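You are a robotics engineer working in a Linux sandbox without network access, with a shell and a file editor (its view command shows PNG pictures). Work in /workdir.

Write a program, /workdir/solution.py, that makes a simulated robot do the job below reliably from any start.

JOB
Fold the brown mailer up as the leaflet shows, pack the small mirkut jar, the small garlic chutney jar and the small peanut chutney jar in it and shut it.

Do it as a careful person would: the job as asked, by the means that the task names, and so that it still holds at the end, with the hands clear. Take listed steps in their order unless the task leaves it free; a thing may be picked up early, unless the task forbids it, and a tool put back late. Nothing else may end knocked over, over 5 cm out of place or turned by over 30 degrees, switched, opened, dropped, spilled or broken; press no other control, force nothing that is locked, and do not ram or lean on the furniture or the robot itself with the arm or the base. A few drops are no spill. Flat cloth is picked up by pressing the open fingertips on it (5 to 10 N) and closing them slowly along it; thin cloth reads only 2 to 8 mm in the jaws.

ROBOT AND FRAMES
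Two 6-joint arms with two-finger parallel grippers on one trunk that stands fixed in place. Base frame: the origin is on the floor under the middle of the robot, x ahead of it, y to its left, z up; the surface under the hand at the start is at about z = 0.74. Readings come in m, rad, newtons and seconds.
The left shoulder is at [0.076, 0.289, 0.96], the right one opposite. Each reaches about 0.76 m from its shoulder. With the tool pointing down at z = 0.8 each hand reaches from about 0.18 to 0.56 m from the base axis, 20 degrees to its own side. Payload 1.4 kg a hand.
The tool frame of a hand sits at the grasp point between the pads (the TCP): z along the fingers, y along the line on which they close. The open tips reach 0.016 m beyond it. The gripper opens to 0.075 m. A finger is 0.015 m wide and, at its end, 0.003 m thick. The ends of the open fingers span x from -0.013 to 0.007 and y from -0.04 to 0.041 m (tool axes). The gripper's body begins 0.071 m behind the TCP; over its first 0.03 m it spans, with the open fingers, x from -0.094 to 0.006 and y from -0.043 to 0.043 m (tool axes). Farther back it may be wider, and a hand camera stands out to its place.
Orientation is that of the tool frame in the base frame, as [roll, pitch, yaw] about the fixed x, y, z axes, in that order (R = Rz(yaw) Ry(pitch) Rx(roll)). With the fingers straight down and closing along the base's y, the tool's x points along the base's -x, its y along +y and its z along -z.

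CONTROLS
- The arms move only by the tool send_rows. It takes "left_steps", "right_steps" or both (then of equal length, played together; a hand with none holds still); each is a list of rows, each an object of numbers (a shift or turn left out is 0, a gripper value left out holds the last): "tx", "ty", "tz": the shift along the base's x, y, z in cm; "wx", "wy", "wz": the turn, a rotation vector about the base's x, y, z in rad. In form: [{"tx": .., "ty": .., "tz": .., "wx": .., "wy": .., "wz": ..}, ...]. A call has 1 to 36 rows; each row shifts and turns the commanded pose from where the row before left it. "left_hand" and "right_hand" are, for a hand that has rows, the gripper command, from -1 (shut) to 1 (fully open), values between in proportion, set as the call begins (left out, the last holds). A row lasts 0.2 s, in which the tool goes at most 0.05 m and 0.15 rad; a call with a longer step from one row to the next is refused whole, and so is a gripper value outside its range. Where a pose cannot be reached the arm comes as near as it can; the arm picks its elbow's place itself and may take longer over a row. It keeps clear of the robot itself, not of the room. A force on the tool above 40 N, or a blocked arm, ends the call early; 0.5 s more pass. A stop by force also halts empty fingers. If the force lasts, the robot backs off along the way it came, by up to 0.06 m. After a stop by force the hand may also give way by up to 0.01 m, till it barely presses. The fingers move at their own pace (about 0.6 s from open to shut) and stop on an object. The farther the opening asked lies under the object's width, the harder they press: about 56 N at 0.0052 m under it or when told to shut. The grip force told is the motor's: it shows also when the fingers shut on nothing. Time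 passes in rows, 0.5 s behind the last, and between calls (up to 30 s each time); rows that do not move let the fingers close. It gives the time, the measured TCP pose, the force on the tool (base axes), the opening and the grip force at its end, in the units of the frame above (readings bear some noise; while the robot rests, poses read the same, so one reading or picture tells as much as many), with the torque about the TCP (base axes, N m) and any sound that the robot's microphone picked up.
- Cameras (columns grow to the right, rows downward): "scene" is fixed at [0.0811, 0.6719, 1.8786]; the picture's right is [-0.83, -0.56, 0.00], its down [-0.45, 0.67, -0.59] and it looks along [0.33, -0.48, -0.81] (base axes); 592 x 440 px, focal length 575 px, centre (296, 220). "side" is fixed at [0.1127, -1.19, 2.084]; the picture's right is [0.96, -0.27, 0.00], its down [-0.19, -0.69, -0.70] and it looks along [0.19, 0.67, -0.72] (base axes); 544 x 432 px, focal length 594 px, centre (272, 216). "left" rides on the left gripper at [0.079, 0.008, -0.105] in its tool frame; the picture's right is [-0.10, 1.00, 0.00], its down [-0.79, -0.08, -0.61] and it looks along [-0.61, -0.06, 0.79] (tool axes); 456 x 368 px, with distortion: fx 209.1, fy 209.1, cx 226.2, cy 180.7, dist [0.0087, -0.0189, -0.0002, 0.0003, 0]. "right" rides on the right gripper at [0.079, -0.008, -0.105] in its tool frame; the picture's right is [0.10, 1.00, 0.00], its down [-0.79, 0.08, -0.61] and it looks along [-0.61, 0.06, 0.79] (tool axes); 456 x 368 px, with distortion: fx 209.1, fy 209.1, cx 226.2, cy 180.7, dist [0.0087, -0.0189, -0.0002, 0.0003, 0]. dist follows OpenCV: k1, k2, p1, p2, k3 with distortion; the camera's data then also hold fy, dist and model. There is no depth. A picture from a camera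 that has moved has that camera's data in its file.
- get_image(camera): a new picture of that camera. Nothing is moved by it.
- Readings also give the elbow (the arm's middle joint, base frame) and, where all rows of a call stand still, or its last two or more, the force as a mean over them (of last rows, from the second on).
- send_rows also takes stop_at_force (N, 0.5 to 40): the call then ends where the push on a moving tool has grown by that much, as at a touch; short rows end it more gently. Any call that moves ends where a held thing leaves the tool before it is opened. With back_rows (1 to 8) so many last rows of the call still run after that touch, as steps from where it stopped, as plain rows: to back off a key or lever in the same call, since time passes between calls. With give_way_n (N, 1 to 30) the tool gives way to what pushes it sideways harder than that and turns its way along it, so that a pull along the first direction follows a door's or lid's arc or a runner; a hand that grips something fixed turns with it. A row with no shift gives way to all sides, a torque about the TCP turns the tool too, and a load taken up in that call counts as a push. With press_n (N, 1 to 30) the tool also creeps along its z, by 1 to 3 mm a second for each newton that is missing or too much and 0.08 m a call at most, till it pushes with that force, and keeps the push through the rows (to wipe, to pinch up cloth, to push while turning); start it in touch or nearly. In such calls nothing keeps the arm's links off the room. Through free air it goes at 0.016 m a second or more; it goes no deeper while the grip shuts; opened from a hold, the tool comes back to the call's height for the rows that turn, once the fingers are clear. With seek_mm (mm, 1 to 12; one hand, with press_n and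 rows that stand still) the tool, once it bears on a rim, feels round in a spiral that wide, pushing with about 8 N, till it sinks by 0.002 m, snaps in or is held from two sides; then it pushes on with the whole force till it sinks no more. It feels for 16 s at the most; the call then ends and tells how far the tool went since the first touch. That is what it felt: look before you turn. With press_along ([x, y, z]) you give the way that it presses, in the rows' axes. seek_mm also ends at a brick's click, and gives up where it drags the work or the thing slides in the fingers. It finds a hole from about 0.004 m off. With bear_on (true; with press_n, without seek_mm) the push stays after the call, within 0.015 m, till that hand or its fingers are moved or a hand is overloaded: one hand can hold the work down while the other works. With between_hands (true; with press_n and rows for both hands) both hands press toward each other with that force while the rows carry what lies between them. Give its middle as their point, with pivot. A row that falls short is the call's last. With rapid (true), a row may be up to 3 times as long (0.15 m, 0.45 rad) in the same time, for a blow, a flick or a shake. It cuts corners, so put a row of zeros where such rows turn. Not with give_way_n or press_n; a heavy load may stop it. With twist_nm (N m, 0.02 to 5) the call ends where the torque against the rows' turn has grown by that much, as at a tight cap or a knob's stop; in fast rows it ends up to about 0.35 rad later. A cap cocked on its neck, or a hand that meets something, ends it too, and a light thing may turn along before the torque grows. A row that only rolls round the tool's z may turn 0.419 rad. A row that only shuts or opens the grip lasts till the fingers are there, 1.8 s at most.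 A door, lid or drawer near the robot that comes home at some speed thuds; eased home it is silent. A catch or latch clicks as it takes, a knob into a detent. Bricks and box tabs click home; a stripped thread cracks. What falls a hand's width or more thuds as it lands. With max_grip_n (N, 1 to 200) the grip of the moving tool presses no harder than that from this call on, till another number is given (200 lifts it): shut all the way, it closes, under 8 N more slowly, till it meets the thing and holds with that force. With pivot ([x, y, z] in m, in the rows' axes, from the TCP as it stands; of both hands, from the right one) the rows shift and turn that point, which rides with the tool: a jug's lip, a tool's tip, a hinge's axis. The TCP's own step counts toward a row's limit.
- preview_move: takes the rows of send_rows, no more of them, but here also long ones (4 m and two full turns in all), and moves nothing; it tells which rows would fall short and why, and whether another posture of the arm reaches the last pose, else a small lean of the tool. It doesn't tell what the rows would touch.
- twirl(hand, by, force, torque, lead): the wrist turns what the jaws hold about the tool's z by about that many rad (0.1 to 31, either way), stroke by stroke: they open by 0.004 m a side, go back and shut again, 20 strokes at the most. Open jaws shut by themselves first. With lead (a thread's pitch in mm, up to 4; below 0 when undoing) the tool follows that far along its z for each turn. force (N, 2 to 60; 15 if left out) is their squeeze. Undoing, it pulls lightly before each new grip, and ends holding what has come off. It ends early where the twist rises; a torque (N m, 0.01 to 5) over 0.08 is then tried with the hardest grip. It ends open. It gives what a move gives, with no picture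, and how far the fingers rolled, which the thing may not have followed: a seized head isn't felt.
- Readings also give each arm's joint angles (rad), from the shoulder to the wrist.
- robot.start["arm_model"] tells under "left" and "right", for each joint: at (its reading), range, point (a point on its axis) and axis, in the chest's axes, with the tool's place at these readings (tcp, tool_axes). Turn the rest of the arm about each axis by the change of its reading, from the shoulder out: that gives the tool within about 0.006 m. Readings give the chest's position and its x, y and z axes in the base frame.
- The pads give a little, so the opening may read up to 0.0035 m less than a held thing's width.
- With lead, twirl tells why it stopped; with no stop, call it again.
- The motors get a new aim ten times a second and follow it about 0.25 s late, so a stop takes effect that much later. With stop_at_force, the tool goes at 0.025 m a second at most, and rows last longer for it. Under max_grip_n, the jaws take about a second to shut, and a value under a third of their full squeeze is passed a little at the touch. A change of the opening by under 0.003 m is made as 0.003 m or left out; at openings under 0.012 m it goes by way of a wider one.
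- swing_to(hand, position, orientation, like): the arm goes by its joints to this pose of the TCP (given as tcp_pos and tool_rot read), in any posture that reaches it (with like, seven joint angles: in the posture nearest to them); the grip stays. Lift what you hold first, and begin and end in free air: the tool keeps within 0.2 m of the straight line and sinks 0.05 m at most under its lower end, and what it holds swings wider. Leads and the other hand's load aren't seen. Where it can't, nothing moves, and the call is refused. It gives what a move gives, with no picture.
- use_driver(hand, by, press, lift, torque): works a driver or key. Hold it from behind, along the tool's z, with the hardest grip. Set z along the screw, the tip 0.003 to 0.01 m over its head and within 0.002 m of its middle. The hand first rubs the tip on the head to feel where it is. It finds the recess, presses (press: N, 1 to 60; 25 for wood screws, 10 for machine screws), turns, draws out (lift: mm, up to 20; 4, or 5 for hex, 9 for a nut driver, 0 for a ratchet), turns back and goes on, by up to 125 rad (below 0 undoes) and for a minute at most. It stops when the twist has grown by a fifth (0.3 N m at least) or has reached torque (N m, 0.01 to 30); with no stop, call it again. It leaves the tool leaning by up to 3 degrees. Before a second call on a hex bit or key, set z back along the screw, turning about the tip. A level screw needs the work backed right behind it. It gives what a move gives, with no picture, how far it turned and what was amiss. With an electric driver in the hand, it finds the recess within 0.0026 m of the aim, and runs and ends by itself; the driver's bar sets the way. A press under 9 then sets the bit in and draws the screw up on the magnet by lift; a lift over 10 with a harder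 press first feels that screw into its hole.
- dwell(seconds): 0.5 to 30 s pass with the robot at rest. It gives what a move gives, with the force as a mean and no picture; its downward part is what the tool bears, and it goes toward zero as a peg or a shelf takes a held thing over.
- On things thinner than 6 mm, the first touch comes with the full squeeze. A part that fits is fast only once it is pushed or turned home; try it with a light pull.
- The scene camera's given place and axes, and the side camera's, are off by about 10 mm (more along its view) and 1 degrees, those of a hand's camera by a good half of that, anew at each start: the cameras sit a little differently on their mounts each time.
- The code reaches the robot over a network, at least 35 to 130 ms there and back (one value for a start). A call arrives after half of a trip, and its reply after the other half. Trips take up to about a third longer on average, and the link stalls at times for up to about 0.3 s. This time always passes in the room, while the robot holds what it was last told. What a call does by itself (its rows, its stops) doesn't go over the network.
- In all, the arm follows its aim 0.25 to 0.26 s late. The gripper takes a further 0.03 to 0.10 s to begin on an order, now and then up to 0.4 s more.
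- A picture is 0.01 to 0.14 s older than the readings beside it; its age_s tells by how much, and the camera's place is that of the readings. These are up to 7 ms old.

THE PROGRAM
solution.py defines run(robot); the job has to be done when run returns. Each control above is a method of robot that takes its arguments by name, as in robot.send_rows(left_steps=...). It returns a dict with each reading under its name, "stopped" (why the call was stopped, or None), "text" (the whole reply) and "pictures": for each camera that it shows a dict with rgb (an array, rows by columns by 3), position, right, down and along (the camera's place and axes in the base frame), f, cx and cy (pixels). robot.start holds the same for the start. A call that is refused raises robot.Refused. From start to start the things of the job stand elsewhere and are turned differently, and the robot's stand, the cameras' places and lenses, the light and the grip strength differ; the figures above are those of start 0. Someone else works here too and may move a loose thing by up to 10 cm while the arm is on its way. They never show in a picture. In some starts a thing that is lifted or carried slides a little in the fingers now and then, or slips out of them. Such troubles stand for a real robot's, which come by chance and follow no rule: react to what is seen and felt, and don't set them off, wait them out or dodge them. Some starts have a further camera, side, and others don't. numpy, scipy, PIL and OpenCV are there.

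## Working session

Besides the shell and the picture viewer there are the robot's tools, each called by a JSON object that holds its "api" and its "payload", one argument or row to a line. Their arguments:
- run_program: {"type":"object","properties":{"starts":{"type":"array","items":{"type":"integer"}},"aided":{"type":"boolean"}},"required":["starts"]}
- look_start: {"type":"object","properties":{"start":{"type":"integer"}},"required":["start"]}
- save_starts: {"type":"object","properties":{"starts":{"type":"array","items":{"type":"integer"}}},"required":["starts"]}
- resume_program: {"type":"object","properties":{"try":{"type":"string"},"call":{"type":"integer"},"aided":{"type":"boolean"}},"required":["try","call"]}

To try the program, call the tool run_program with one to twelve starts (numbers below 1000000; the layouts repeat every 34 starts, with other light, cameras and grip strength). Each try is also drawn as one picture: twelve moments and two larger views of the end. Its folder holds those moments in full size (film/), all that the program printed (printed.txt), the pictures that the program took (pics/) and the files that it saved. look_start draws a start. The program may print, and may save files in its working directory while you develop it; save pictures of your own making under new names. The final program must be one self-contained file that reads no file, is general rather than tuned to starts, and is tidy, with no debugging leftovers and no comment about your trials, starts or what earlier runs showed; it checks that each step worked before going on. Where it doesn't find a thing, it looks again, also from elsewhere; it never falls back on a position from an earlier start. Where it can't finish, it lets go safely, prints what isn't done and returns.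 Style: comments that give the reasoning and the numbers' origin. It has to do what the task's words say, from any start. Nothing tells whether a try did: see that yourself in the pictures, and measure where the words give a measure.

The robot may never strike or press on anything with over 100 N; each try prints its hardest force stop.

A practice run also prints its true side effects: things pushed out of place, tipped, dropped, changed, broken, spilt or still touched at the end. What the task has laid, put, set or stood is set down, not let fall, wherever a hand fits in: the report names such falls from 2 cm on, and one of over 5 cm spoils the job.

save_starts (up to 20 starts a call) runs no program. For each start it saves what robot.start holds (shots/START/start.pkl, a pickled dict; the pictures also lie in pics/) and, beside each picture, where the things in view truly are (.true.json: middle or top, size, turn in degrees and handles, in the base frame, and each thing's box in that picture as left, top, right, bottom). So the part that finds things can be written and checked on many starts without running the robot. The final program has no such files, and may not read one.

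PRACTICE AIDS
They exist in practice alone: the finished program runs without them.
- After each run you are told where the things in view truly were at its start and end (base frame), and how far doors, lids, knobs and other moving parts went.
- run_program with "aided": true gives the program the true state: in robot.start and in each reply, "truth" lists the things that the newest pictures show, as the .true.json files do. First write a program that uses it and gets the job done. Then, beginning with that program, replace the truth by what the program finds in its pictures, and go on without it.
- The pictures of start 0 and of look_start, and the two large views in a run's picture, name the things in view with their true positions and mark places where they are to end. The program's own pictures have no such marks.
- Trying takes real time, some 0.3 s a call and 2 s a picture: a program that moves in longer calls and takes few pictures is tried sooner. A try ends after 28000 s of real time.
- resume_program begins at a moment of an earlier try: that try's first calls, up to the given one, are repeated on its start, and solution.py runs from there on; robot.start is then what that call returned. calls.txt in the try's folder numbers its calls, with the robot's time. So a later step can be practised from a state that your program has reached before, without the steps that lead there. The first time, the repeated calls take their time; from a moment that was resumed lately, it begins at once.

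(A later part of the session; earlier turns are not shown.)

{"api": "run_program", "payload": {
  "starts": [40,42,43,45,50,52,61,62],
  "aided": true
}}

```text
start 40: the program ran to its end; ended at 1234 s after 1223 calls; force stops 1, the hardest at 40 N; side effects: none; picture: runs/083_start40/film.png
truly, at the start (base frame, m): brown mailer middle [0.415, 0.156, 0.741], turned -82.0 degrees; small mirkut jar middle [0.668, -0.229, 0.766], turned 125.0 degrees; brown mailer inside top [0.419, 0.156, 0.743], turned -82.0 degrees; small garlic chutney jar middle [0.588, -0.25, 0.766], turned 125.0 degrees; small peanut chutney jar middle [0.509, -0.27, 0.766], turned 125.0 degrees; brown mailer front wall middle [0.326, 0.143, 0.741], turned to 0.0 degrees (shut 90.0, open 0.0); rice tin middle [0.415, -0.635, 0.762], turned -90.0 degrees; brown mailer right front ear middle [0.344, 0.024, 0.741], turned to -0.0 degrees (shut 90.0, open 0.0); brown mailer left front ear middle [0.311, 0.262, 0.741], turned to -0.0 degrees (shut 90.0, open 0.0); brown mailer right outer wall middle [0.434, 0.025, 0.741], turned to -0.0 degrees (shut 90.0, open 0.0); brown mailer left outer wall middle [0.397, 0.286, 0.741], turned to -0.0 degrees (shut 90.0, open 0.0); brown mailer right wall top middle [0.439, -0.011, 0.741], turned to 0.0 degrees (shut 90.0, open 0.0); brown mailer back wall middle [0.505, 0.168, 0.741], turned to -0.0 degrees (shut 90.0, open 0.0); brown mailer left wall top middle [0.391, 0.323, 0.741], turned to 0.0 degrees (shut 90.0, open 0.0); brown mailer right inner wall middle [0.444, -0.047, 0.741], turned to 0.0 degrees (shut 90.0, open 0.0); brown mailer right back ear middle [0.52, 0.049, 0.741], turned to 0.0 degrees (shut 90.0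, open 0.0)
truly, at the end (base frame, m): brown mailer middle [0.431, 0.114, 0.741], turned -87.0 degrees; small mirkut jar middle [0.43, 0.158, 0.765], turned -153.0 degrees; brown mailer inside top [0.435, 0.114, 0.743], turned -87.0 degrees; small garlic chutney jar middle [0.431, 0.111, 0.765], turned -149.0 degrees; small peanut chutney jar middle [0.433, 0.063, 0.765], turned -150.0 degrees; rice tin middle [0.415, -0.635, 0.762], turned -90.0 degrees; brown mailer left wall top middle [0.427, 0.209, 0.809], turned to 88.9 degrees (shut 90.0, open 0.0); brown mailer left front ear middle [0.395, 0.207, 0.774], turned to 89.5 degrees (shut 90.0, open 0.0); brown mailer left outer wall middle [0.427, 0.212, 0.775], turned to 89.6 degrees (shut 90.0, open 0.0); brown mailer left inner wall middle [0.427, 0.205, 0.776], turned to 90.5 degrees (shut 90.0, open 0.0); brown mailer left lid wing middle [0.429, 0.197, 0.782], turned to 97.8 degrees (shut 90.0, open 0.0); brown mailer left back ear middle [0.458, 0.21, 0.773], turned to 89.5 degrees (shut 90.0, open 0.0); top lunch tin middle [0.555, -0.635, 0.762], turned -90.0 degrees; brown mailer lid middle [0.432, 0.114, 0.806], turned to 91.3 degrees (shut 90.0, open 0.0); brown mailer front wall middle [0.374, 0.111, 0.775], turned to 89.2 degrees (shut 90.0, open 0.0); brown mailer tuck flap middle [0.377, 0.111, 0.774], turned to 88.4 degrees (shut 90.0, open 0.0)
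truly, parts that move: brown mailer front wall turns from 90 (shut) to 0 (open) degrees: 0 at the start, 0 to 148.3 on the way, 89.2 at the end; brown mailer right front ear turns from 90 (shut) to 0 (open) degrees: -0 at the start, -33.3 to 144.8 on the way, 89.5 at the end; brown mailer left front ear turns from 90 (shut) to 0 (open) degrees: -0 at the start, -33.3 to 144.8 on the way, 89.5 at the end; brown mailer right outer wall turns from 90 (shut) to 0 (open) degrees: -0 at the start, -0 to 90.4 on the way, 89.6 at the end; brown mailer left outer wall turns from 90 (shut) to 0 (open) degrees: -0 at the start, -1.2 to 90.4 on the way, 89.6 at the end; brown mailer right wall top turns from 90 (shut) to 0 (open) degrees: 0 at the start, 0 to 95.6 on the way, 90.7 at the end; brown mailer back wall turns from 90 (shut) to 0 (open) degrees: -0 at the start, -0 to 146.5 on the way, 91.1 at the end; brown mailer left wall top turns from 90 (shut) to 0 (open) degrees: 0 at the start, 0 to 99.3 on the way, 88.9 at the end
4,0) y3 t0 L~91 rW~96 lW=98 T~88
    r tip[ 129.9 -423.5    8.7] lag[ 1.2 -0.2 -0.6][-0. -0. -0.] E[ 0.9 -0.2 -1.4] g2.2
[1221] drag: (431,114,0) y3 t0 L~91 rW~96 lW=98 T~88
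    r tip[ 154.5 -425.7    9.1] lag[ 0.3  0.7 -1. ][-0. -0.  0.] E[ 0.9  0.  -1.3] g2.2
[1222] drag: (431,114,0) y3 t0 L~91 rW~96 lW=98 T~88
    r tip[ 155.5 -425.9   10. ] lag[-0.7  0.9 -1.9][-0. -0.  0.] E[ 1.   0.2 -1.4] g2.2
[1223] drag: (431,114,0) y3 t0 L~91 rW~96 lW=98 T~88
    r tip[ 155.5 -426.5   10.2] lag[-0.7  1.5 -2.1][-0.  0.  0.] E[ 1.2  0.4 -1.5] g2.2
   tray [ 587.5 -235.5] -164 err [ 1.   2.1 -0.3]
DONE

start 42: the program ran to its end; ended at 930 s after 920 calls; force stops 1, the hardest at 40 N; side effects: none; picture: runs/083_start42/film.png
truly, at the start (base frame, m): brown mailer middle [0.462, 0.09, 0.741], turned -133.0 degrees; small mirkut jar middle [0.405, -0.251, 0.766], turned -99.0 degrees; brown mailer inside top [0.465, 0.088, 0.743], turned -133.0 degrees; small garlic chutney jar middle [0.476, -0.291, 0.766], turned -99.0 degrees; small peanut chutney jar middle [0.548, -0.331, 0.766], turned -99.0 degrees; brown mailer right front ear middle [0.315, 0.064, 0.741], turned to -0.0 degrees (shut 90.0, open 0.0); brown mailer right wall top middle [0.346, -0.033, 0.741], turned to 0.0 degrees (shut 90.0, open 0.0); brown mailer right inner wall middle [0.321, -0.059, 0.741], turned to 0.0 degrees (shut 90.0, open 0.0); brown mailer right outer wall middle [0.371, -0.006, 0.741], turned to -0.0 degrees (shut 90.0, open 0.0); brown mailer front wall middle [0.396, 0.152, 0.741], turned to 0.0 degrees (shut 90.0, open 0.0); brown mailer right back ear middle [0.444, -0.058, 0.741], turned to 0.0 degrees (shut 90.0, open 0.0); jar tray middle [0.476, -0.291, 0.747], turned -29.0 degrees; brown mailer back wall middle [0.527, 0.029, 0.741], turned to -0.0 degrees (shut 90.0, open 0.0); brown mailer right lid wing middle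 [0.515, -0.113, 0.741], turned to 0.0 degrees (shut 90.0, open 0.0); brown mailer left front ear middle [0.479, 0.239, 0.741], turned to -0.0 degrees (shut 90.0, open 0.0); brown mailer left outer wall middle [0.552, 0.187, 0.741], turned to -0.0 degrees (shut 90.0, open 0.0)
truly, at the end (base frame, m): brown mailer middle [0.427, 0.139, 0.741], turned -83.0 degrees; small mirkut jar middle [0.42, 0.189, 0.765], turned -10.0 degrees; brown mailer inside top [0.431, 0.139, 0.743], turned -83.0 degrees; small garlic chutney jar middle [0.427, 0.142, 0.765], turned -5.0 degrees; small peanut chutney jar middle [0.431, 0.093, 0.765], turned -2.0 degrees; rice tin middle [0.415, -0.635, 0.762], turned -90.0 degrees; brown mailer left wall top middle [0.416, 0.233, 0.808], turned to 90.6 degrees (shut 90.0, open 0.0); brown mailer left front ear middle [0.384, 0.229, 0.774], turned to 89.5 degrees (shut 90.0, open 0.0); jar tray middle [0.476, -0.291, 0.747], turned -29.0 degrees; brown mailer left outer wall middle [0.415, 0.237, 0.775], turned to 89.6 degrees (shut 90.0, open 0.0); brown mailer left inner wall middle [0.416, 0.229, 0.775], turned to 88.8 degrees (shut 90.0, open 0.0); brown mailer left lid wing middle [0.418, 0.223, 0.782], turned to 95.8 degrees (shut 90.0, open 0.0); brown mailer left back ear middle [0.446, 0.237, 0.773], turned to 89.5 degrees (shut 90.0, open 0.0); top lunch tin middle [0.555, -0.635, 0.762], turned -90.0 degrees; brown mailer lid middle [0.428, 0.139, 0.806], turned to 91.3 degrees (shut 90.0, open 0.0); brown mailer front wall middle [0.371, 0.132, 0.775], turned to 89.3 degrees (shut 90.0, open 0.0)
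truly, parts that move: brown mailer right front ear turns from 90 (shut) to 0 (open) degrees: -0 at the start, -31.4 to 144.5 on the way, 89.5 at the end; brown mailer right wall top turns from 90 (shut) to 0 (open) degrees: 0 at the start, 0 to 90.9 on the way, 89.2 at the end; brown mailer right inner wall turns from 90 (shut) to 0 (open) degrees: 0 at the start, 0 to 109.8 on the way, 90.2 at the end; brown mailer right outer wall turns from 90 (shut) to 0 (open) degrees: -0 at the start, -0 to 90.3 on the way, 89.6 at the end; brown mailer front wall turns from 90 (shut) to 0 (open) degrees: 0 at the start, -0.3 to 147.9 on the way, 89.3 at the end; brown mailer right back ear turns from 90 (shut) to 0 (open) degrees: 0 at the start, -27.6 to 141.4 on the way, 89.5 at the end; brown mailer back wall turns from 90 (shut) to 0 (open) degrees: -0 at the start, -0 to 147.6 on the way, 91.1 at the end; brown mailer right lid wing turns from 90 (shut) to 0 (open) degrees: 0 at the start, -0.4 to 172 on the way, 97.1 at the end
-0.  0.] E[-1.1 -1.3  1.3] g0.0
[909] in: (428,139,0) y7 t0 L=73 rW=97 lW=96 T=102
    l tip[-41.   16.7  84.5] lag[-22.1   4.  -13.9][ 1.  5. -0.] E[-2.5  0.5 -0.4] g58.0
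[913] pressed: (427,139,0) y7 t0 L=91 rW=97 lW=96 T=88
    l tip[-54.4  19.6  66.1] lag[-32.6  12.9 -21.7][3. 7. 1.] E[-2.  -0.1 -5.6] g57.7
[918] released: (427,139,0) y7 t0 L=91 rW~97 lW=96 T=88
LOC [922] shut: (426,125,5) L91 rW97>102 T88>110
   jars [(array([-0.9, 50.5, 25. ]), 0), (array([ 0.4,  3. , 25. ]), 0), (array([ -1.6, -46.1,  25. ]), 0)]
== closed call 915
   tray [ 457.5 -306. ] -31 err [-6.2  0.1 -0.5]
DONE

start 43: the program ran to its end; ended at 978 s after 1001 calls; force stops 1, the hardest at 40 N; side effects: none; picture: runs/083_start43/film.png
truly, at the start (base frame, m): brown mailer middle [0.374, 0.126, 0.741], turned -83.0 degrees; small mirkut jar middle [0.561, -0.295, 0.766], turned 25.0 degrees; brown mailer inside top [0.378, 0.126, 0.743], turned -83.0 degrees; small garlic chutney jar middle [0.554, -0.213, 0.766], turned 25.0 degrees; small peanut chutney jar middle [0.547, -0.132, 0.766], turned 25.0 degrees; brown mailer front wall middle [0.285, 0.115, 0.741], turned to 0.0 degrees (shut 90.0, open 0.0); brown mailer right front ear middle [0.302, -0.004, 0.741], turned to -0.0 degrees (shut 90.0, open 0.0); brown mailer right outer wall middle [0.391, -0.005, 0.741], turned to -0.0 degrees (shut 90.0, open 0.0); brown mailer left front ear middle [0.271, 0.234, 0.741], turned to -0.0 degrees (shut 90.0, open 0.0); brown mailer back wall middle [0.464, 0.137, 0.741], turned to -0.0 degrees (shut 90.0, open 0.0); brown mailer left outer wall middle [0.357, 0.257, 0.741], turned to -0.0 degrees (shut 90.0, open 0.0); brown mailer right wall top middle [0.396, -0.042, 0.741], turned to 0.0 degrees (shut 90.0, open 0.0); brown mailer right back ear middle [0.477, 0.018, 0.741], turned to 0.0 degrees (shut 90.0, open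 0.0); brown mailer left wall top middle [0.353, 0.293, 0.741], turned to 0.0 degrees (shut 90.0, open 0.0); brown mailer right inner wall middle [0.4, -0.077, 0.741], turned to 0.0 degrees (shut 90.0, open 0.0); brown mailer left back ear middle [0.447, 0.256, 0.741], turned to 0.0 degrees (shut 90.0, open 0.0)
truly, at the end (base frame, m): brown mailer middle [0.427, 0.119, 0.741], turned -92.0 degrees; small mirkut jar middle [0.429, 0.164, 0.765], turned 115.0 degrees; brown mailer inside top [0.431, 0.119, 0.743], turned -92.0 degrees; small garlic chutney jar middle [0.427, 0.116, 0.765], turned 111.0 degrees; small peanut chutney jar middle [0.425, 0.069, 0.765], turned -76.0 degrees; rice tin middle [0.365, -0.685, 0.762], turned -90.0 degrees; brown mailer left wall top middle [0.431, 0.214, 0.808], turned to 90.7 degrees (shut 90.0, open 0.0); brown mailer left front ear middle [0.399, 0.216, 0.774], turned to 89.5 degrees (shut 90.0, open 0.0); brown mailer left outer wall middle [0.431, 0.218, 0.775], turned to 89.6 degrees (shut 90.0, open 0.0); brown mailer left inner wall middle [0.43, 0.211, 0.775], turned to 88.7 degrees (shut 90.0, open 0.0); brown mailer left lid wing middle [0.432, 0.204, 0.782], turned to 96.0 degrees (shut 90.0, open 0.0); brown mailer left back ear middle [0.461, 0.213, 0.773], turned to 89.5 degrees (shut 90.0, open 0.0); top lunch tin middle [0.505, -0.685, 0.762], turned -90.0 degrees; brown mailer front wall middle [0.37, 0.121, 0.775], turned to 89.3 degrees (shut 90.0, open 0.0); brown mailer tuck flap middle [0.373, 0.121, 0.774], turned to 88.3 degrees (shut 90.0, open 0.0); brown mailer lid middle [0.427, 0.119, 0.806], turned to 91.3 degrees (shut 90.0, open 0.0)
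truly, parts that move: brown mailer front wall turns from 90 (shut) to 0 (open) degrees: 0 at the start, -0.8 to 147.4 on the way, 89.3 at the end; brown mailer right front ear turns from 90 (shut) to 0 (open) degrees: -0 at the start, -29.2 to 144 on the way, 89.5 at the end; brown mailer right outer wall turns from 90 (shut) to 0 (open) degrees: -0 at the start, -0 to 90.4 on the way, 89.6 at the end; brown mailer left front ear turns from 90 (shut) to 0 (open) degrees: -0 at the start, -29.2 to 144.4 on the way, 89.5 at the end; brown mailer back wall turns from 90 (shut) to 0 (open) degrees: -0 at the start, -0 to 148.2 on the way, 91.1 at the end; brown mailer left outer wall turns from 90 (shut) to 0 (open) degrees: -0 at the start, -0 to 90.4 on the way, 89.6 at the end; brown mailer right wall top turns from 90 (shut) to 0 (open) degrees: 0 at the start, 0 to 93.3 on the way, 87.7 at the end; brown mailer right back ear turns from 90 (shut) to 0 (open) degrees: 0 at the start, -28 to 142.5 on the way, 89.5 at the end
7,119,0) y-2 t0 L~91 rW=97 lW~96 T~88
    r tip[  81.4 -351.7    6.7] lag[-1.4  4.1 -0.4][1. 0. 0.] E[-0.8  2.9 -1. ] g2.5
[965] drag: (427,119,0) y-2 t0 L=91 rW=97 lW~96 T~88
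    r tip[  74.7 -327.1    6.5] lag[ 0.2  0.8 -0.3][ 1. -0. -0.] E[-0.6  2.5 -1.1] g2.5
[966] drag: (427,119,0) y-2 t0 L=91 rW=97 lW~96 T~88
    r tip[  74.6 -327.2    6.6] lag[ 0.3  0.9 -0.4][ 1. -0. -0.] E[-0.5  2.7 -1.1] g2.5
[967] drag: (427,119,0) y-2 t0 L=91 rW=97 lW~96 T~88
    r tip[  74.3 -326.4    6.5] lag[ 0.5  0.1 -0.3][ 1.  0. -0.] E[-0.4  2.5 -1.1] g2.5
   tray [ 550.7 -224. ] 93 err [-2.8 -3.2 -0.1]
DONE

start 45: the program ran to its end; ended at 1418 s after 1513 calls; force stops 1, the hardest at 40 N; side effects: none; picture: runs/083_start45/film.png
truly, at the start (base frame, m): brown mailer middle [0.494, 0.239, 0.741], turned -79.0 degrees; small mirkut jar middle [0.415, -0.104, 0.766], turned -149.0 degrees; brown mailer inside top [0.498, 0.239, 0.743], turned -79.0 degrees; small garlic chutney jar middle [0.43, -0.185, 0.766], turned -149.0 degrees; small peanut chutney jar middle [0.445, -0.265, 0.766], turned -149.0 degrees; jar tray middle [0.43, -0.185, 0.747], turned -79.0 degrees; brown mailer right front ear middle [0.429, 0.105, 0.741], turned to -0.0 degrees (shut 90.0, open 0.0); brown mailer front wall middle [0.406, 0.222, 0.741], turned to 0.0 degrees (shut 90.0, open 0.0); brown mailer right outer wall middle [0.518, 0.109, 0.741], turned to -0.0 degrees (shut 90.0, open 0.0); brown mailer left front ear middle [0.385, 0.341, 0.741], turned to -0.0 degrees (shut 90.0, open 0.0); brown mailer right wall top middle [0.525, 0.073, 0.741], turned to 0.0 degrees (shut 90.0, open 0.0); brown mailer right inner wall middle [0.531, 0.037, 0.741], turned to 0.0 degrees (shut 90.0, open 0.0); brown mailer left outer wall middle [0.47, 0.369, 0.741], turned to -0.0 degrees (shut 90.0, open 0.0); brown mailer right back ear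 middle [0.603, 0.137, 0.741], turned to 0.0 degrees (shut 90.0, open 0.0); brown mailer back wall middle [0.582, 0.255, 0.741], turned to -0.0 degrees (shut 90.0, open 0.0); brown mailer left wall top middle [0.463, 0.405, 0.741], turned to 0.0 degrees (shut 90.0, open 0.0)
truly, at the end (base frame, m): brown mailer middle [0.673, 0.124, 0.741], turned -99.0 degrees; small mirkut jar middle [0.678, 0.177, 0.765], turned -109.0 degrees; brown mailer inside top [0.677, 0.123, 0.743], turned -99.0 degrees; small garlic chutney jar middle [0.659, 0.122, 0.765], turned -96.0 degrees; small peanut chutney jar middle [0.653, 0.068, 0.765], turned -91.0 degrees; rice tin middle [0.415, -0.535, 0.762], turned -90.0 degrees; top lunch tin middle [0.555, -0.535, 0.762], turned -90.0 degrees; jar tray middle [0.434, -0.185, 0.747], turned -81.0 degrees; napkin middle [0.487, -0.765, 0.765], its own corners [[0.525, -0.761, 0.741], [0.545, -0.847, 0.741], [0.522, -0.778, 0.79], [0.444, -0.666, 0.742]], 20% lying open
truly, parts that move: brown mailer right front ear turns from 90 (shut) to 0 (open) degrees: -0 at the start, -32.5 to 144.2 on the way, 89.5 at the end; brown mailer front wall turns from 90 (shut) to 0 (open) degrees: 0 at the start, 0 to 148.2 on the way, 90.7 at the end; brown mailer right outer wall turns from 90 (shut) to 0 (open) degrees: -0 at the start, -0 to 90.4 on the way, 89.6 at the end; brown mailer left front ear turns from 90 (shut) to 0 (open) degrees: -0 at the start, -32.5 to 144.6 on the way, 89.5 at the end; brown mailer right wall top turns from 90 (shut) to 0 (open) degrees: 0 at the start, 0 to 98.5 on the way, 89.9 at the end; brown mailer right inner wall turns from 90 (shut) to 0 (open) degrees: 0 at the start, 0 to 109.9 on the way, 89.5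 at the end; brown mailer left outer wall turns from 90 (shut) to 0 (open) degrees: -0 at the start, -0 to 90.4 on the way, 89.6 at the end; brown mailer right back ear turns from 90 (shut) to 0 (open) degrees: 0 at the start, -24.4 to 143.9 on the way, 89.5 at the end
,124,0) y-9 t0 L~54 rW=96 lW~98 T=69
    r tip[-226.9 -352.6    6.1] lag[-0.1 -0.1  0.2][-0. -0.  1.] E[-1.6 -0.  -0.9] g2.6
[1404] drag: (673,124,0) y-9 t0 L~54 rW=96 lW~98 T=69
    r tip[-247.2 -353.8    6. ] lag[-0.1  0.2  0.3][-0. -0.  1.] E[-1.6  0.  -0.8] g2.6
[1405] drag: (673,124,0) y-9 t0 L~54 rW=96 lW~98 T=69
    r tip[-247.4 -354.1    5.8] lag[0.1 0.4 0.5][-0. -0.  1.] E[-1.7  0.1 -0.7] g2.6
[1406] drag: (673,124,0) y-9 t0 L~54 rW=96 lW~98 T=69
    r tip[-247.4 -354.     5.8] lag[0.1 0.3 0.5][-0. -0.  1.] E[-1.7  0.1 -0.7] g2.6
   tray [ 424.8 -180.2] -80 err [-0.8 -0.5  0.8]
DONE

start 50: the program ran to its end; ended at 849 s after 841 calls; force stops 0; side effects: none; picture: runs/083_start50/film.png
truly, at the start (base frame, m): brown mailer middle [0.365, 0.115, 0.741], turned -94.0 degrees; small mirkut jar middle [0.497, -0.322, 0.766], turned 100.0 degrees; brown mailer inside top [0.369, 0.115, 0.743], turned -94.0 degrees; small garlic chutney jar middle [0.416, -0.308, 0.766], turned 100.0 degrees; small peanut chutney jar middle [0.335, -0.295, 0.766], turned 100.0 degrees; brown mailer front wall middle [0.275, 0.122, 0.741], turned to 0.0 degrees (shut 90.0, open 0.0); brown mailer right front ear middle [0.267, 0.002, 0.741], turned to -0.0 degrees (shut 90.0, open 0.0); brown mailer right outer wall middle [0.355, -0.016, 0.741], turned to -0.0 degrees (shut 90.0, open 0.0); brown mailer back wall middle [0.455, 0.108, 0.741], turned to -0.0 degrees (shut 90.0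, open 0.0); jar tray middle [0.416, -0.308, 0.747], turned 170.0 degrees; brown mailer right wall top middle [0.352, -0.053, 0.741], turned to 0.0 degrees (shut 90.0, open 0.0); brown mailer right back ear middle [0.444, -0.011, 0.741], turned to 0.0 degrees (shut 90.0, open 0.0); brown mailer left front ear middle [0.286, 0.242, 0.741], turned to -0.0 degrees (shut 90.0, open 0.0); brown mailer left outer wall middle [0.375, 0.247, 0.741], turned to -0.0 degrees (shut 90.0, open 0.0); brown mailer right inner wall middle [0.349, -0.089, 0.741], turned to 0.0 degrees (shut 90.0, open 0.0); brown mailer left back ear middle [0.463, 0.228, 0.741], turned to 0.0 degrees (shut 90.0, open 0.0)
truly, at the end (base frame, m): brown mailer middle [0.43, 0.109, 0.741], turned -89.0 degrees; brown mailer inside top [0.434, 0.109, 0.743], turned -89.0 degrees; small garlic chutney jar middle [0.431, 0.106, 0.765], turned -170.0 degrees; small peanut chutney jar middle [0.43, 0.056, 0.765], turned -172.0 degrees; rice tin middle [0.315, -0.685, 0.762], turned -90.0 degrees; jar tray middle [0.416, -0.308, 0.747], turned 170.0 degrees; brown mailer left wall top middle [0.428, 0.204, 0.809], turned to 87.6 degrees (shut 90.0, open 0.0); brown mailer left front ear middle [0.397, 0.204, 0.774], turned to 89.5 degrees (shut 90.0, open 0.0); brown mailer left outer wall middle [0.428, 0.208, 0.775], turned to 89.6 degrees (shut 90.0, open 0.0); brown mailer left inner wall middle [0.428, 0.201, 0.776], turned to 91.8 degrees (shut 90.0, open 0.0); brown mailer left lid wing middle [0.43, 0.194, 0.782], turned to 95.5 degrees (shut 90.0, open 0.0); brown mailer left back ear middle [0.459, 0.205, 0.773], turned to 89.5 degrees (shut 90.0, open 0.0); top lunch tin middle [0.455, -0.685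, 0.762], turned -90.0 degrees; brown mailer lid middle [0.431, 0.109, 0.806], turned to 91.3 degrees (shut 90.0, open 0.0); brown mailer front wall middle [0.374, 0.108, 0.775], turned to 89.3 degrees (shut 90.0, open 0.0); brown mailer tuck flap middle [0.377, 0.108, 0.774], turned to 88.3 degrees (shut 90.0, open 0.0)
truly, parts that move: brown mailer front wall turns from 90 (shut) to 0 (open) degrees: 0 at the start, -0.9 to 146.9 on the way, 89.3 at the end; brown mailer right front ear turns from 90 (shut) to 0 (open) degrees: -0 at the start, -27.9 to 145 on the way, 89.5 at the end; brown mailer right outer wall turns from 90 (shut) to 0 (open) degrees: -0 at the start, -0 to 90.4 on the way, 89.6 at the end; brown mailer back wall turns from 90 (shut) to 0 (open) degrees: -0 at the start, -0 to 146.6 on the way, 91.1 at the end; brown mailer right wall top turns from 90 (shut) to 0 (open) degrees: 0 at the start, 0 to 92.3 on the way, 88.9 at the end; brown mailer right back ear turns from 90 (shut) to 0 (open) degrees: 0 at the start, -24.5 to 139.5 on the way, 89.5 at the end; brown mailer left front ear turns from 90 (shut) to 0 (open) degrees: -0 at the start, -27.9 to 144.8 on the way, 89.5 at the end; brown mailer left outer wall turns from 90 (shut) to 0 (open) degrees: -0 at the start, -0 to 90.4 on the way, 89.6 at the end
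[-0.1 -0.  -1.1][-0.  0. -0.] E[-1.7 -1.4  1.4] g0.0
[830] in: (431,109,0) y1 t0 L=70 rW=97 lW=96 T=104
    l tip[-42.2  11.   88.1] lag[-20.7   9.5 -17.3][2. 5. 1.] E[-1.8  1.1 -1.3] g58.2
[834] pressed: (430,109,0) y1 t0 L=91 rW=97 lW=96 T=88
    l tip[-58.6  16.4  65.6] lag[-27.9  15.6 -20.7][4. 6. 1.] E[-1.5  0.3 -5.9] g58.0
[840] released: (430,109,0) y1 t0 L=91 rW~97 lW=96 T=88
LOC [842] shut: (422,125,3) L91 T88
   jars [(array([ 0.9, 50. , 25. ]), 0), (array([ 0.9, -3. , 25. ]), 0), (array([ -0.9, -53. ,  25. ]), 0)]
== closed call 836
   tray [ 426. -291.] 173 err [0.5 1.2 1. ]
DONE

start 52: the program ran to its end; ended at 1042 s after 1046 calls; force stops 0; side effects: none; picture: runs/083_start52/film.png
truly, at the start (base frame, m): brown mailer middle [0.373, 0.223, 0.741], turned -64.0 degrees; small mirkut jar middle [0.48, -0.192, 0.766], turned 84.0 degrees; brown mailer inside top [0.377, 0.224, 0.743], turned -64.0 degrees; small garlic chutney jar middle [0.406, -0.157, 0.766], turned 84.0 degrees; small peanut chutney jar middle [0.333, -0.121, 0.766], turned 84.0 degrees; brown mailer back wall middle [0.454, 0.262, 0.741], turned to -0.0 degrees (shut 90.0, open 0.0); brown mailer front wall middle [0.292, 0.184, 0.741], turned to 0.0 degrees (shut 90.0, open 0.0); jar tray middle [0.406, -0.157, 0.747], turned 154.0 degrees; brown mailer right outer wall middle [0.431, 0.104, 0.741], turned to -0.0 degrees (shut 90.0, open 0.0); brown mailer right back ear middle [0.505, 0.153, 0.741], turned to 0.0 degrees (shut 90.0, open 0.0); brown mailer left outer wall middle [0.316, 0.342, 0.741], turned to -0.0 degrees (shut 90.0, open 0.0); brown mailer right front ear middle [0.346, 0.076, 0.741], turned to -0.0 degrees (shut 90.0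, open 0.0); brown mailer left back ear middle [0.401, 0.369, 0.741], turned to 0.0 degrees (shut 90.0, open 0.0); brown mailer left front ear middle [0.241, 0.292, 0.741], turned to -0.0 degrees (shut 90.0, open 0.0); brown mailer right wall top middle [0.447, 0.071, 0.741], turned to 0.0 degrees (shut 90.0, open 0.0); brown mailer lid middle [0.534, 0.301, 0.741], turned to -0.0 degrees (shut 90.0, open 0.0)
truly, at the end (base frame, m): brown mailer middle [0.434, 0.116, 0.741], turned -89.0 degrees; small mirkut jar middle [0.435, 0.164, 0.765], turned 180.0 degrees; small garlic chutney jar middle [0.432, 0.116, 0.765], turned -180.0 degrees; small peanut chutney jar middle [0.435, 0.067, 0.765], turned 173.0 degrees; rice tin middle [0.315, -0.585, 0.762], turned -90.0 degrees; top lunch tin middle [0.455, -0.585, 0.762], turned -90.0 degrees; brown mailer left wall top middle [0.432, 0.211, 0.809], turned to 89.5 degrees (shut 90.0, open 0.0); brown mailer left front ear middle [0.401, 0.211, 0.774], turned to 89.5 degrees (shut 90.0, open 0.0); brown mailer left outer wall middle [0.432, 0.215, 0.775], turned to 89.6 degrees (shut 90.0, open 0.0); brown mailer left inner wall middle [0.432, 0.208, 0.776], turned to 89.9 degrees (shut 90.0, open 0.0); brown mailer left lid wing middle [0.434, 0.201, 0.782], turned to 95.0 degrees (shut 90.0, open 0.0); brown mailer left back ear middle [0.463, 0.212, 0.773], turned to 89.5 degrees (shut 90.0, open 0.0); brown mailer front wall middle [0.377, 0.115, 0.775], turned to 89.2 degrees (shut 90.0, open 0.0); brown mailer tuck flap middle [0.38, 0.115, 0.774], turned to 88.4 degrees (shut 90.0, open 0.0); brown mailer lid middle [0.434, 0.116, 0.806], turned to 91.3 degrees (shut 90.0, open 0.0); jar tray middle [0.408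, -0.153, 0.747], turned 155.0 degrees
truly, parts that move: brown mailer back wall turns from 90 (shut) to 0 (open) degrees: -0 at the start, -0 to 146.9 on the way, 91.1 at the end; brown mailer front wall turns from 90 (shut) to 0 (open) degrees: 0 at the start, -0.4 to 148 on the way, 89.2 at the end; brown mailer right outer wall turns from 90 (shut) to 0 (open) degrees: -0 at the start, -0.2 to 90.4 on the way, 89.6 at the end; brown mailer right back ear turns from 90 (shut) to 0 (open) degrees: 0 at the start, -25.7 to 143.3 on the way, 89.5 at the end; brown mailer left outer wall turns from 90 (shut) to 0 (open) degrees: -0 at the start, -0 to 90.4 on the way, 89.6 at the end; brown mailer right front ear turns from 90 (shut) to 0 (open) degrees: -0 at the start, -31.7 to 145.1 on the way, 89.5 at the end; brown mailer left back ear turns from 90 (shut) to 0 (open) degrees: 0 at the start, -25.7 to 144.2 on the way, 89.5 at the end; brown mailer left front ear turns from 90 (shut) to 0 (open) degrees: -0 at the start, -31.7 to 144.5 on the way, 89.5 at the end
16,0) y1 t0 L~91 rW=95 lW~95 T=88
    r tip[ -52.3 -349.9    6.2] lag[-0.3 -1.6  0.1][-0.  0.  1.] E[-0.7  1.4 -0.9] g2.5
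[1030] drag: (434,116,0) y1 t0 L=91 rW=95 lW~95 T=88
    r tip[ -53.  -323.2    6. ] lag[ 1.6 -0.8  0.3][-0. -0.  1.] E[-0.3  1.3 -1. ] g2.5
[1031] drag: (434,116,0) y1 t0 L=91 rW=95 lW~95 T=88
    r tip[ -52.8 -323.5    6.1] lag[ 1.4 -0.5  0.2][-0. -0.  0.] E[-0.2  1.3 -1. ] g2.5
[1032] drag: (434,116,0) y1 t0 L=91 rW=95 lW~95 T=88
    r tip[ -52.6 -322.7    6.2] lag[ 1.2 -1.2  0.1][-0. -0.  0.] E[-0.   0.9 -1. ] g2.5
   tray [ 406.2 -142.8] 157 err [-3.6  2.4  0.6]
DONE

start 61: the program ran to its end; ended at 1131 s after 1169 calls; force stops 1, the hardest at 40 N; side effects: none; picture: runs/083_start61/film.png
truly, at the start (base frame, m): brown mailer middle [0.486, 0.201, 0.741], turned -59.0 degrees; small mirkut jar middle [0.544, -0.332, 0.766], turned 48.0 degrees; brown mailer inside top [0.489, 0.203, 0.743], turned -59.0 degrees; small garlic chutney jar middle [0.505, -0.259, 0.766], turned 48.0 degrees; small peanut chutney jar middle [0.466, -0.187, 0.766], turned 48.0 degrees; brown mailer front wall middle [0.408, 0.155, 0.741], turned to 0.0 degrees (shut 90.0, open 0.0); brown mailer left front ear middle [0.348, 0.259, 0.741], turned to -0.0 degrees (shut 90.0, open 0.0); rice tin middle [0.465, -0.635, 0.762], turned -90.0 degrees; brown mailer right front ear middle [0.471, 0.052, 0.741], turned to -0.0 degrees (shut 90.0, open 0.0); brown mailer left outer wall middle [0.418, 0.314, 0.741], turned to -0.0 degrees (shut 90.0, open 0.0); brown mailer right outer wall middle [0.553, 0.087, 0.741], turned to -0.0 degrees (shut 90.0, open 0.0); brown mailer left wall top middle [0.399, 0.346, 0.741], turned to 0.0 degrees (shut 90.0, open 0.0); brown mailer right wall top middle [0.572, 0.055, 0.741], turned to 0.0 degrees (shut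 90.0, open 0.0); brown mailer left inner wall middle [0.381, 0.377, 0.741], turned to 0.0 degrees (shut 90.0, open 0.0); brown mailer back wall middle [0.563, 0.247, 0.741], turned to -0.0 degrees (shut 90.0, open 0.0); brown mailer right inner wall middle [0.59, 0.024, 0.741], turned to 0.0 degrees (shut 90.0, open 0.0)
truly, at the end (base frame, m): brown mailer middle [0.426, 0.112, 0.741], turned -88.0 degrees; small mirkut jar middle [0.423, 0.162, 0.765], turned 153.0 degrees; brown mailer inside top [0.43, 0.113, 0.743], turned -88.0 degrees; small garlic chutney jar middle [0.426, 0.109, 0.765], turned 141.0 degrees; small peanut chutney jar middle [0.428, 0.061, 0.765], turned 136.0 degrees; brown mailer left wall top middle [0.422, 0.208, 0.809], turned to 89.9 degrees (shut 90.0, open 0.0); brown mailer left front ear middle [0.39, 0.206, 0.774], turned to 89.5 degrees (shut 90.0, open 0.0); brown mailer left outer wall middle [0.422, 0.211, 0.775], turned to 89.6 degrees (shut 90.0, open 0.0); rice tin middle [0.465, -0.635, 0.762], turned -90.0 degrees; brown mailer left inner wall middle [0.422, 0.204, 0.776], turned to 89.5 degrees (shut 90.0, open 0.0); brown mailer left lid wing middle [0.424, 0.196, 0.782], turned to 96.8 degrees (shut 90.0, open 0.0); brown mailer left back ear middle [0.453, 0.209, 0.773], turned to 89.5 degrees (shut 90.0, open 0.0); jar tray middle [0.506, -0.262, 0.747], turned 117.0 degrees; brown mailer lid middle [0.426, 0.112, 0.806], turned to 91.3 degrees (shut 90.0, open 0.0); brown mailer front wall middle [0.369, 0.11, 0.775], turned to 89.2 degrees (shut 90.0, open 0.0); brown mailer tuck flap middle [0.372, 0.11, 0.774], turned to 88.3 degrees (shut 90.0, open 0.0)
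truly, parts that move: brown mailer front wall turns from 90 (shut) to 0 (open) degrees: 0 at the start, 0 to 148.1 on the way, 89.2 at the end; brown mailer left front ear turns from 90 (shut) to 0 (open) degrees: -0 at the start, -32.1 to 144.2 on the way, 89.5 at the end; brown mailer right front ear turns from 90 (shut) to 0 (open) degrees: -0 at the start, -32.1 to 145.4 on the way, 89.5 at the end; brown mailer left outer wall turns from 90 (shut) to 0 (open) degrees: -0 at the start, -0 to 90.4 on the way, 89.6 at the end; brown mailer right outer wall turns from 90 (shut) to 0 (open) degrees: -0 at the start, -0.8 to 90.4 on the way, 89.6 at the end; brown mailer left wall top turns from 90 (shut) to 0 (open) degrees: 0 at the start, 0 to 99.3 on the way, 89.9 at the end; brown mailer right wall top turns from 90 (shut) to 0 (open) degrees: 0 at the start, 0 to 93.7 on the way, 88.6 at the end; brown mailer left inner wall turns from 90 (shut) to 0 (open) degrees: 0 at the start, 0 to 106.5 on the way, 89.5 at the end
(426,112,0) y2 t0 L~91 rW~97 lW~97 T~88
    r tip[  23.  -432.1    5.4] lag[-2.1  3.7  0.9][0. 0. 0.] E[-0.8  2.1 -0.5] g2.6
[1118] drag: (426,112,0) y2 t0 L~91 rW=97 lW~97 T~88
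    r tip[  16.6 -406.7    5.3] lag[-2.3  2.7  0.9][0. 0. 0.] E[-1.2  2.4 -0.5] g2.6
[1120] drag: (426,112,0) y2 t0 L~91 rW=97 lW~97 T~88
    r tip[  13.6 -403.7    5.4] lag[ 0.7 -0.3  0.9][ 0. -0. -0.] E[-0.8  1.8 -0.7] g2.6
[1120] drag: (426,112,0) y2 t0 L~91 rW=97 lW~97 T~88
    r tip[  13.9 -403.8    5.5] lag[ 0.4 -0.2  0.8][ 0. -0. -0.] E[-0.8  1.8 -0.7] g2.6
   tray [ 506.  -242.5] 118 err [-2.9  1.3 -0.6]
DONE

start 62: the program ran to its end; ended at 977 s after 953 calls; force stops 0; side effects: none; picture: runs/083_start62/film.png
truly, at the start (base frame, m): brown mailer middle [0.373, 0.326, 0.741], turned -117.0 degrees; small mirkut jar middle [0.515, -0.064, 0.766], turned -129.0 degrees; brown mailer inside top [0.377, 0.324, 0.743], turned -117.0 degrees; small garlic chutney jar middle [0.557, -0.134, 0.766], turned -129.0 degrees; small peanut chutney jar middle [0.6, -0.204, 0.766], turned -129.0 degrees; brown mailer right outer wall middle [0.313, 0.209, 0.741], turned to -0.0 degrees (shut 90.0, open 0.0); brown mailer right wall top middle [0.296, 0.176, 0.741], turned to 0.0 degrees (shut 90.0, open 0.0); brown mailer right back ear middle [0.397, 0.179, 0.741], turned to 0.0 degrees (shut 90.0, open 0.0); brown mailer right inner wall middle [0.279, 0.144, 0.741], turned to 0.0 degrees (shut 90.0, open 0.0); brown mailer right front ear middle [0.239, 0.26, 0.741], turned to -0.0 degrees (shut 90.0, open 0.0); rice tin middle [0.365, -0.535, 0.762], turned -90.0 degrees; brown mailer back wall middle [0.453, 0.285, 0.741], turned to -0.0 degrees (shut 90.0, open 0.0); brown mailer right lid wing middle [0.481, 0.145, 0.741], turned to 0.0 degrees (shut 90.0, open 0.0); brown mailer front wall middle [0.293, 0.367, 0.741],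 turned to 0.0 degrees (shut 90.0, open 0.0); brown mailer lid middle [0.532, 0.245, 0.741], turned to -0.0 degrees (shut 90.0, open 0.0); top lunch tin middle [0.505, -0.535, 0.762], turned -90.0 degrees
truly, at the end (base frame, m): brown mailer middle [0.414, 0.143, 0.741], turned -80.0 degrees; small mirkut jar middle [0.405, 0.191, 0.765], turned -57.0 degrees; brown mailer inside top [0.418, 0.143, 0.743], turned -80.0 degrees; small garlic chutney jar middle [0.413, 0.14, 0.765], turned -49.0 degrees; small peanut chutney jar middle [0.422, 0.092, 0.765], turned -43.0 degrees; rice tin middle [0.365, -0.535, 0.762], turned -90.0 degrees; top lunch tin middle [0.505, -0.535, 0.762], turned -90.0 degrees; brown mailer left wall top middle [0.399, 0.236, 0.809], turned to 89.4 degrees (shut 90.0, open 0.0); brown mailer left front ear middle [0.367, 0.231, 0.774], turned to 89.5 degrees (shut 90.0, open 0.0); brown mailer left outer wall middle [0.398, 0.24, 0.775], turned to 89.6 degrees (shut 90.0, open 0.0); brown mailer left inner wall middle [0.399, 0.233, 0.776], turned to 90.0 degrees (shut 90.0, open 0.0); brown mailer left lid wing middle [0.402, 0.225, 0.782], turned to 97.6 degrees (shut 90.0, open 0.0); brown mailer left back ear middle [0.429, 0.242, 0.773], turned to 89.5 degrees (shut 90.0, open 0.0); brown mailer lid middle [0.415, 0.143, 0.806], turned to 91.2 degrees (shut 90.0, open 0.0); napkin middle [0.438, -0.765, 0.765], its own corners [[0.475, -0.76, 0.741], [0.496, -0.847, 0.741], [0.473, -0.778, 0.79], [0.395, -0.665, 0.742]], 20% lying open; brown mailer front wall middle [0.358, 0.133, 0.775], turned to 89.2 degrees (shut 90.0, open 0.0)
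truly, parts that move: brown mailer right outer wall turns from 90 (shut) to 0 (open) degrees: -0 at the start, -0.8 to 90.3 on the way, 89.6 at the end; brown mailer right wall top turns from 90 (shut) to 0 (open) degrees: 0 at the start, 0 to 92.9 on the way, 86.5 at the end; brown mailer right back ear turns from 90 (shut) to 0 (open) degrees: 0 at the start, -27.8 to 144.6 on the way, 89.5 at the end; brown mailer right inner wall turns from 90 (shut) to 0 (open) degrees: 0 at the start, 0 to 111 on the way, 92.9 at the end; brown mailer right front ear turns from 90 (shut) to 0 (open) degrees: -0 at the start, -32 to 143.5 on the way, 89.5 at the end; brown mailer back wall turns from 90 (shut) to 0 (open) degrees: -0 at the start, -0 to 148.2 on the way, 91.1 at the end; brown mailer right lid wing turns from 90 (shut) to 0 (open) degrees: 0 at the start, -0.8 to 172 on the way, 96.3 at the end; brown mailer front wall turns from 90 (shut) to 0 (open) degrees: 0 at the start, -0.8 to 148.1 on the way, 89.2 at the end
3,0) y10 t0 L=91 rW=96 lW~98 T~88
    r tip[  40.8 -329.2    7. ] lag[-0.7  2.1 -0.7][ 0. -0.  1.] E[-0.1  2.5 -1.2] g2.5
[964] drag: (414,143,0) y10 t0 L=91 rW=96 lW~98 T=88
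    r tip[  37.9 -306.9    6.4] lag[ 1.  -1.6 -0.1][-0. -0.  1.] E[ 0.2  1.7 -1.1] g2.5
[964] drag: (414,143,0) y10 t0 L=91 rW=96 lW~98 T=88
    r tip[  38.8 -306.4    7.2] lag[ 0.  -2.1 -1. ][-0. -0.  0.] E[ 0.2  1.3 -1.3] g2.4
[965] drag: (414,143,0) y10 t0 L=91 rW=96 lW~98 T=88
    r tip[  38.7 -306.9    6.9] lag[ 0.1 -1.6 -0.6][-0. -0.  0.] E[ 0.3  1.1 -1.2] g2.4
   tray [ 542.7 -157.2] -62 err [-1.2 -1.1  0.2]
DONE
```

```bash
cd /workdir; cat tools/lg.py | head -40; python3 tools/lg.py 083_start45 | cut -c1-170 | tail -70
```

```text
"lg.py RUN [from [to]] : short log; with from/to (regex) the full log between"
import sys,glob,re
for d in sorted(glob.glob(f'/workdir/runs/{sys.argv[1]}*')):
    L=[l.rstrip() for l in open(d+'/printed.txt') if l.strip()]; print('#####',d.split('/')[-1])
    if len(sys.argv)>2:
        i=next((k for k,l in enumerate(L) if re.search(sys.argv[2],l)),None)
        if i is None: continue
        j=next((k for k,l in enumerate(L) if k>i and len(sys.argv)>3 and re.search(sys.argv[3],l)),len(L)-1); o=''
        for l in L[i:j+1]:
            if l.startswith('   extra') and 'stopped in' in l: continue
            l=re.sub(r'\s+',' ',l).replace('[ ','[').replace('; the commanded pose is now the measured one','').replace(' t0','')
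            l=re.sub(r'(lag\[[^]]*\])\[[^]]*\]',r'\1',l); l=re.sub(r'-?\d+\.\d*',lambda m:m.group(0) if l[m.start()-1]=='g' else f'{float(m.group(0)):.0f}',l) if ' tip[' in l else l
            o+=('' if l.startswith((' l tip',' r tip')) else '\n')+l
        print(o); continue
    o=[]
    for l in L:
        l=re.sub(r'\s+',' ',l).replace('[ ','[').strip()
        if l.startswith('LOC'): l=re.sub(r'LOC \[(\d+)\] (\w*)[^:]*:',lambda m:f"\n{m[1]} {m[2].replace('fold_','')}",l); o.append(l)
        elif l.startswith('STOP'): o.append('<left>' if 'left the tool' in l else '<'+l[16:].split(';')[0][:70]+'>')
        elif l.startswith('extra') and 'out of reach' in l: o.append('<'+l[8:13]+l[l.index('(row'):][:60]+'>')
        elif l.startswith('extra') and 'heard' in l: o.append('<'+l.split("'heard': ")[1][:-1]+'>')
        elif l.startswith(('tray','mailer','jar err')):
            e=[abs(float(x)) for x in re.findall(r'-?\d+\.?\d*',l[l.index('err'):])]; o.append(l[0]+('' if max(e)<5 else l[l.index('err')+3:].replace(' ','',1) if max(e)<60 else '?'))
        elif l.startswith(('FAILED','DONE','cal ','jars','NOT','Not')): o.append(l.replace('array','')[:150])
        elif l.startswith('SHORT'): o.append('SHORT'+l[9]+('b' if 'body' in l else 'j' if 'joint' in l else '?'))
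        elif l.startswith('BLOCKED'): o.append(l[:45])
        elif l.startswith(('DECK','CLOSE','LOW','MISS')) and (not o or o[-1][:3]!=l[:3]): o.append(' '.join(l.split()[:3]).replace(' mm',''))
    print(' '.join(o))
##### 083_start45
cal [(7, 2.4), (6, 3.4)] t[5. 2.2 -0.1] t[5. -20.8 -0.1] t m m m m m m m m m m m m cal [(7, 2.2), (6, 3.6)] 
337  (362,123,8) 
379 raise_front (385,120,5) ERR[4.4 1. 0.5] F47 B20 t20 
418 set_front (391,118,7) F88 B20 rfe-16 lfe-16 t20 
474 raise_back (374,120,11) F82 B87 rbe-11 lbe-11 t0 
511 back_ear (376,121,12) B72 rbe83 
546 front_ear (375,119,12) F88 rfe82 
584 back_ear (375,119,12) B74 lbe83 
620 front_ear (374,120,12) F88 lfe82 m m 
652 recentre (422,118,2) 
677 lift_side (423,118,2) rO40 rT10 rI9 
705 square_up (417,123,4) F89 B86 <'click, click'> 
754 side (418,123,4) rfe90 rbe90 rO90 rT90>82 rI89>106 
782 lift_side (418,123,4) lO0>39 lT10 lI8 <'click, click'> 
832 side (419,124,4) lfe90 lbe90 lO90 lT84 lI95 j 
871 pack_jar (421,126,3) lT84>90 lI95>90 j 
916 pack_jar (421,125,4) lT84>90 lI95>90 j 
952 pack_jar (422,125,4) lT84>90 lI95>90 jars [(([2.5, 47.9, 25. ]), 0), (([0.8, -3. , 25. ]), 0), (([0.4, -50.1, 25. ]), 0)] 
988 tuck (429,129,4) lT84>90 lI95>90 L1 T73 
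1035 wing (428,129,4) lT85>90 lI95>90 rW97 
1080 wing (428,129,5) lT85>90 lI95>90 lW98 T60 <left> 
1125 shut (439,131,2) lT85>90 lI95>90 L51 T58 m[3.6 34.9 -0. ] m m[2.6 40.2 0. ] m m m m[5.4 4.1 -0.4] m m[5.9 4.5 0.2] m m[6.9 4.3 -0.1] m 
1225 recentre (565,139,-0) ERR[0.4 3.8 1.3] lT85>90 lI95>90 T73 BLOCKED a place is out of reach 
1243 shut (565,139,-0) lT85>90 lI95>90 L51 T73 m[3.4 51.2 1.4] MISS 2 m m[5.4 26. 2.8] MISS 2 m m[9.2 2.7 0.8] MISS 3 <row 1 (left hand): the force on the tool passed its
1327 recentre (661,132,-8) ERR[-1. 4.2 0.8] lT85>90 lI95>90 rW96>104 T69 BLOCKED a place is out of reach 
1346 shut (661,132,-8) lT85>90 lI95>90 L54 rW96>104 T69 
1353 recentre (661,132,-8) ERR[-1. 4.2 0.8] lT85>90 lI95>90 rW96>104 BLOCKED a place is out of reach 
1371 shut (661,132,-8) lT85>90 lI95>90 L54 rW96>104 T69 Not done: shutting the lid (the lid does not stay folded). t t[0.8 5.3 0.7] t DONE
```

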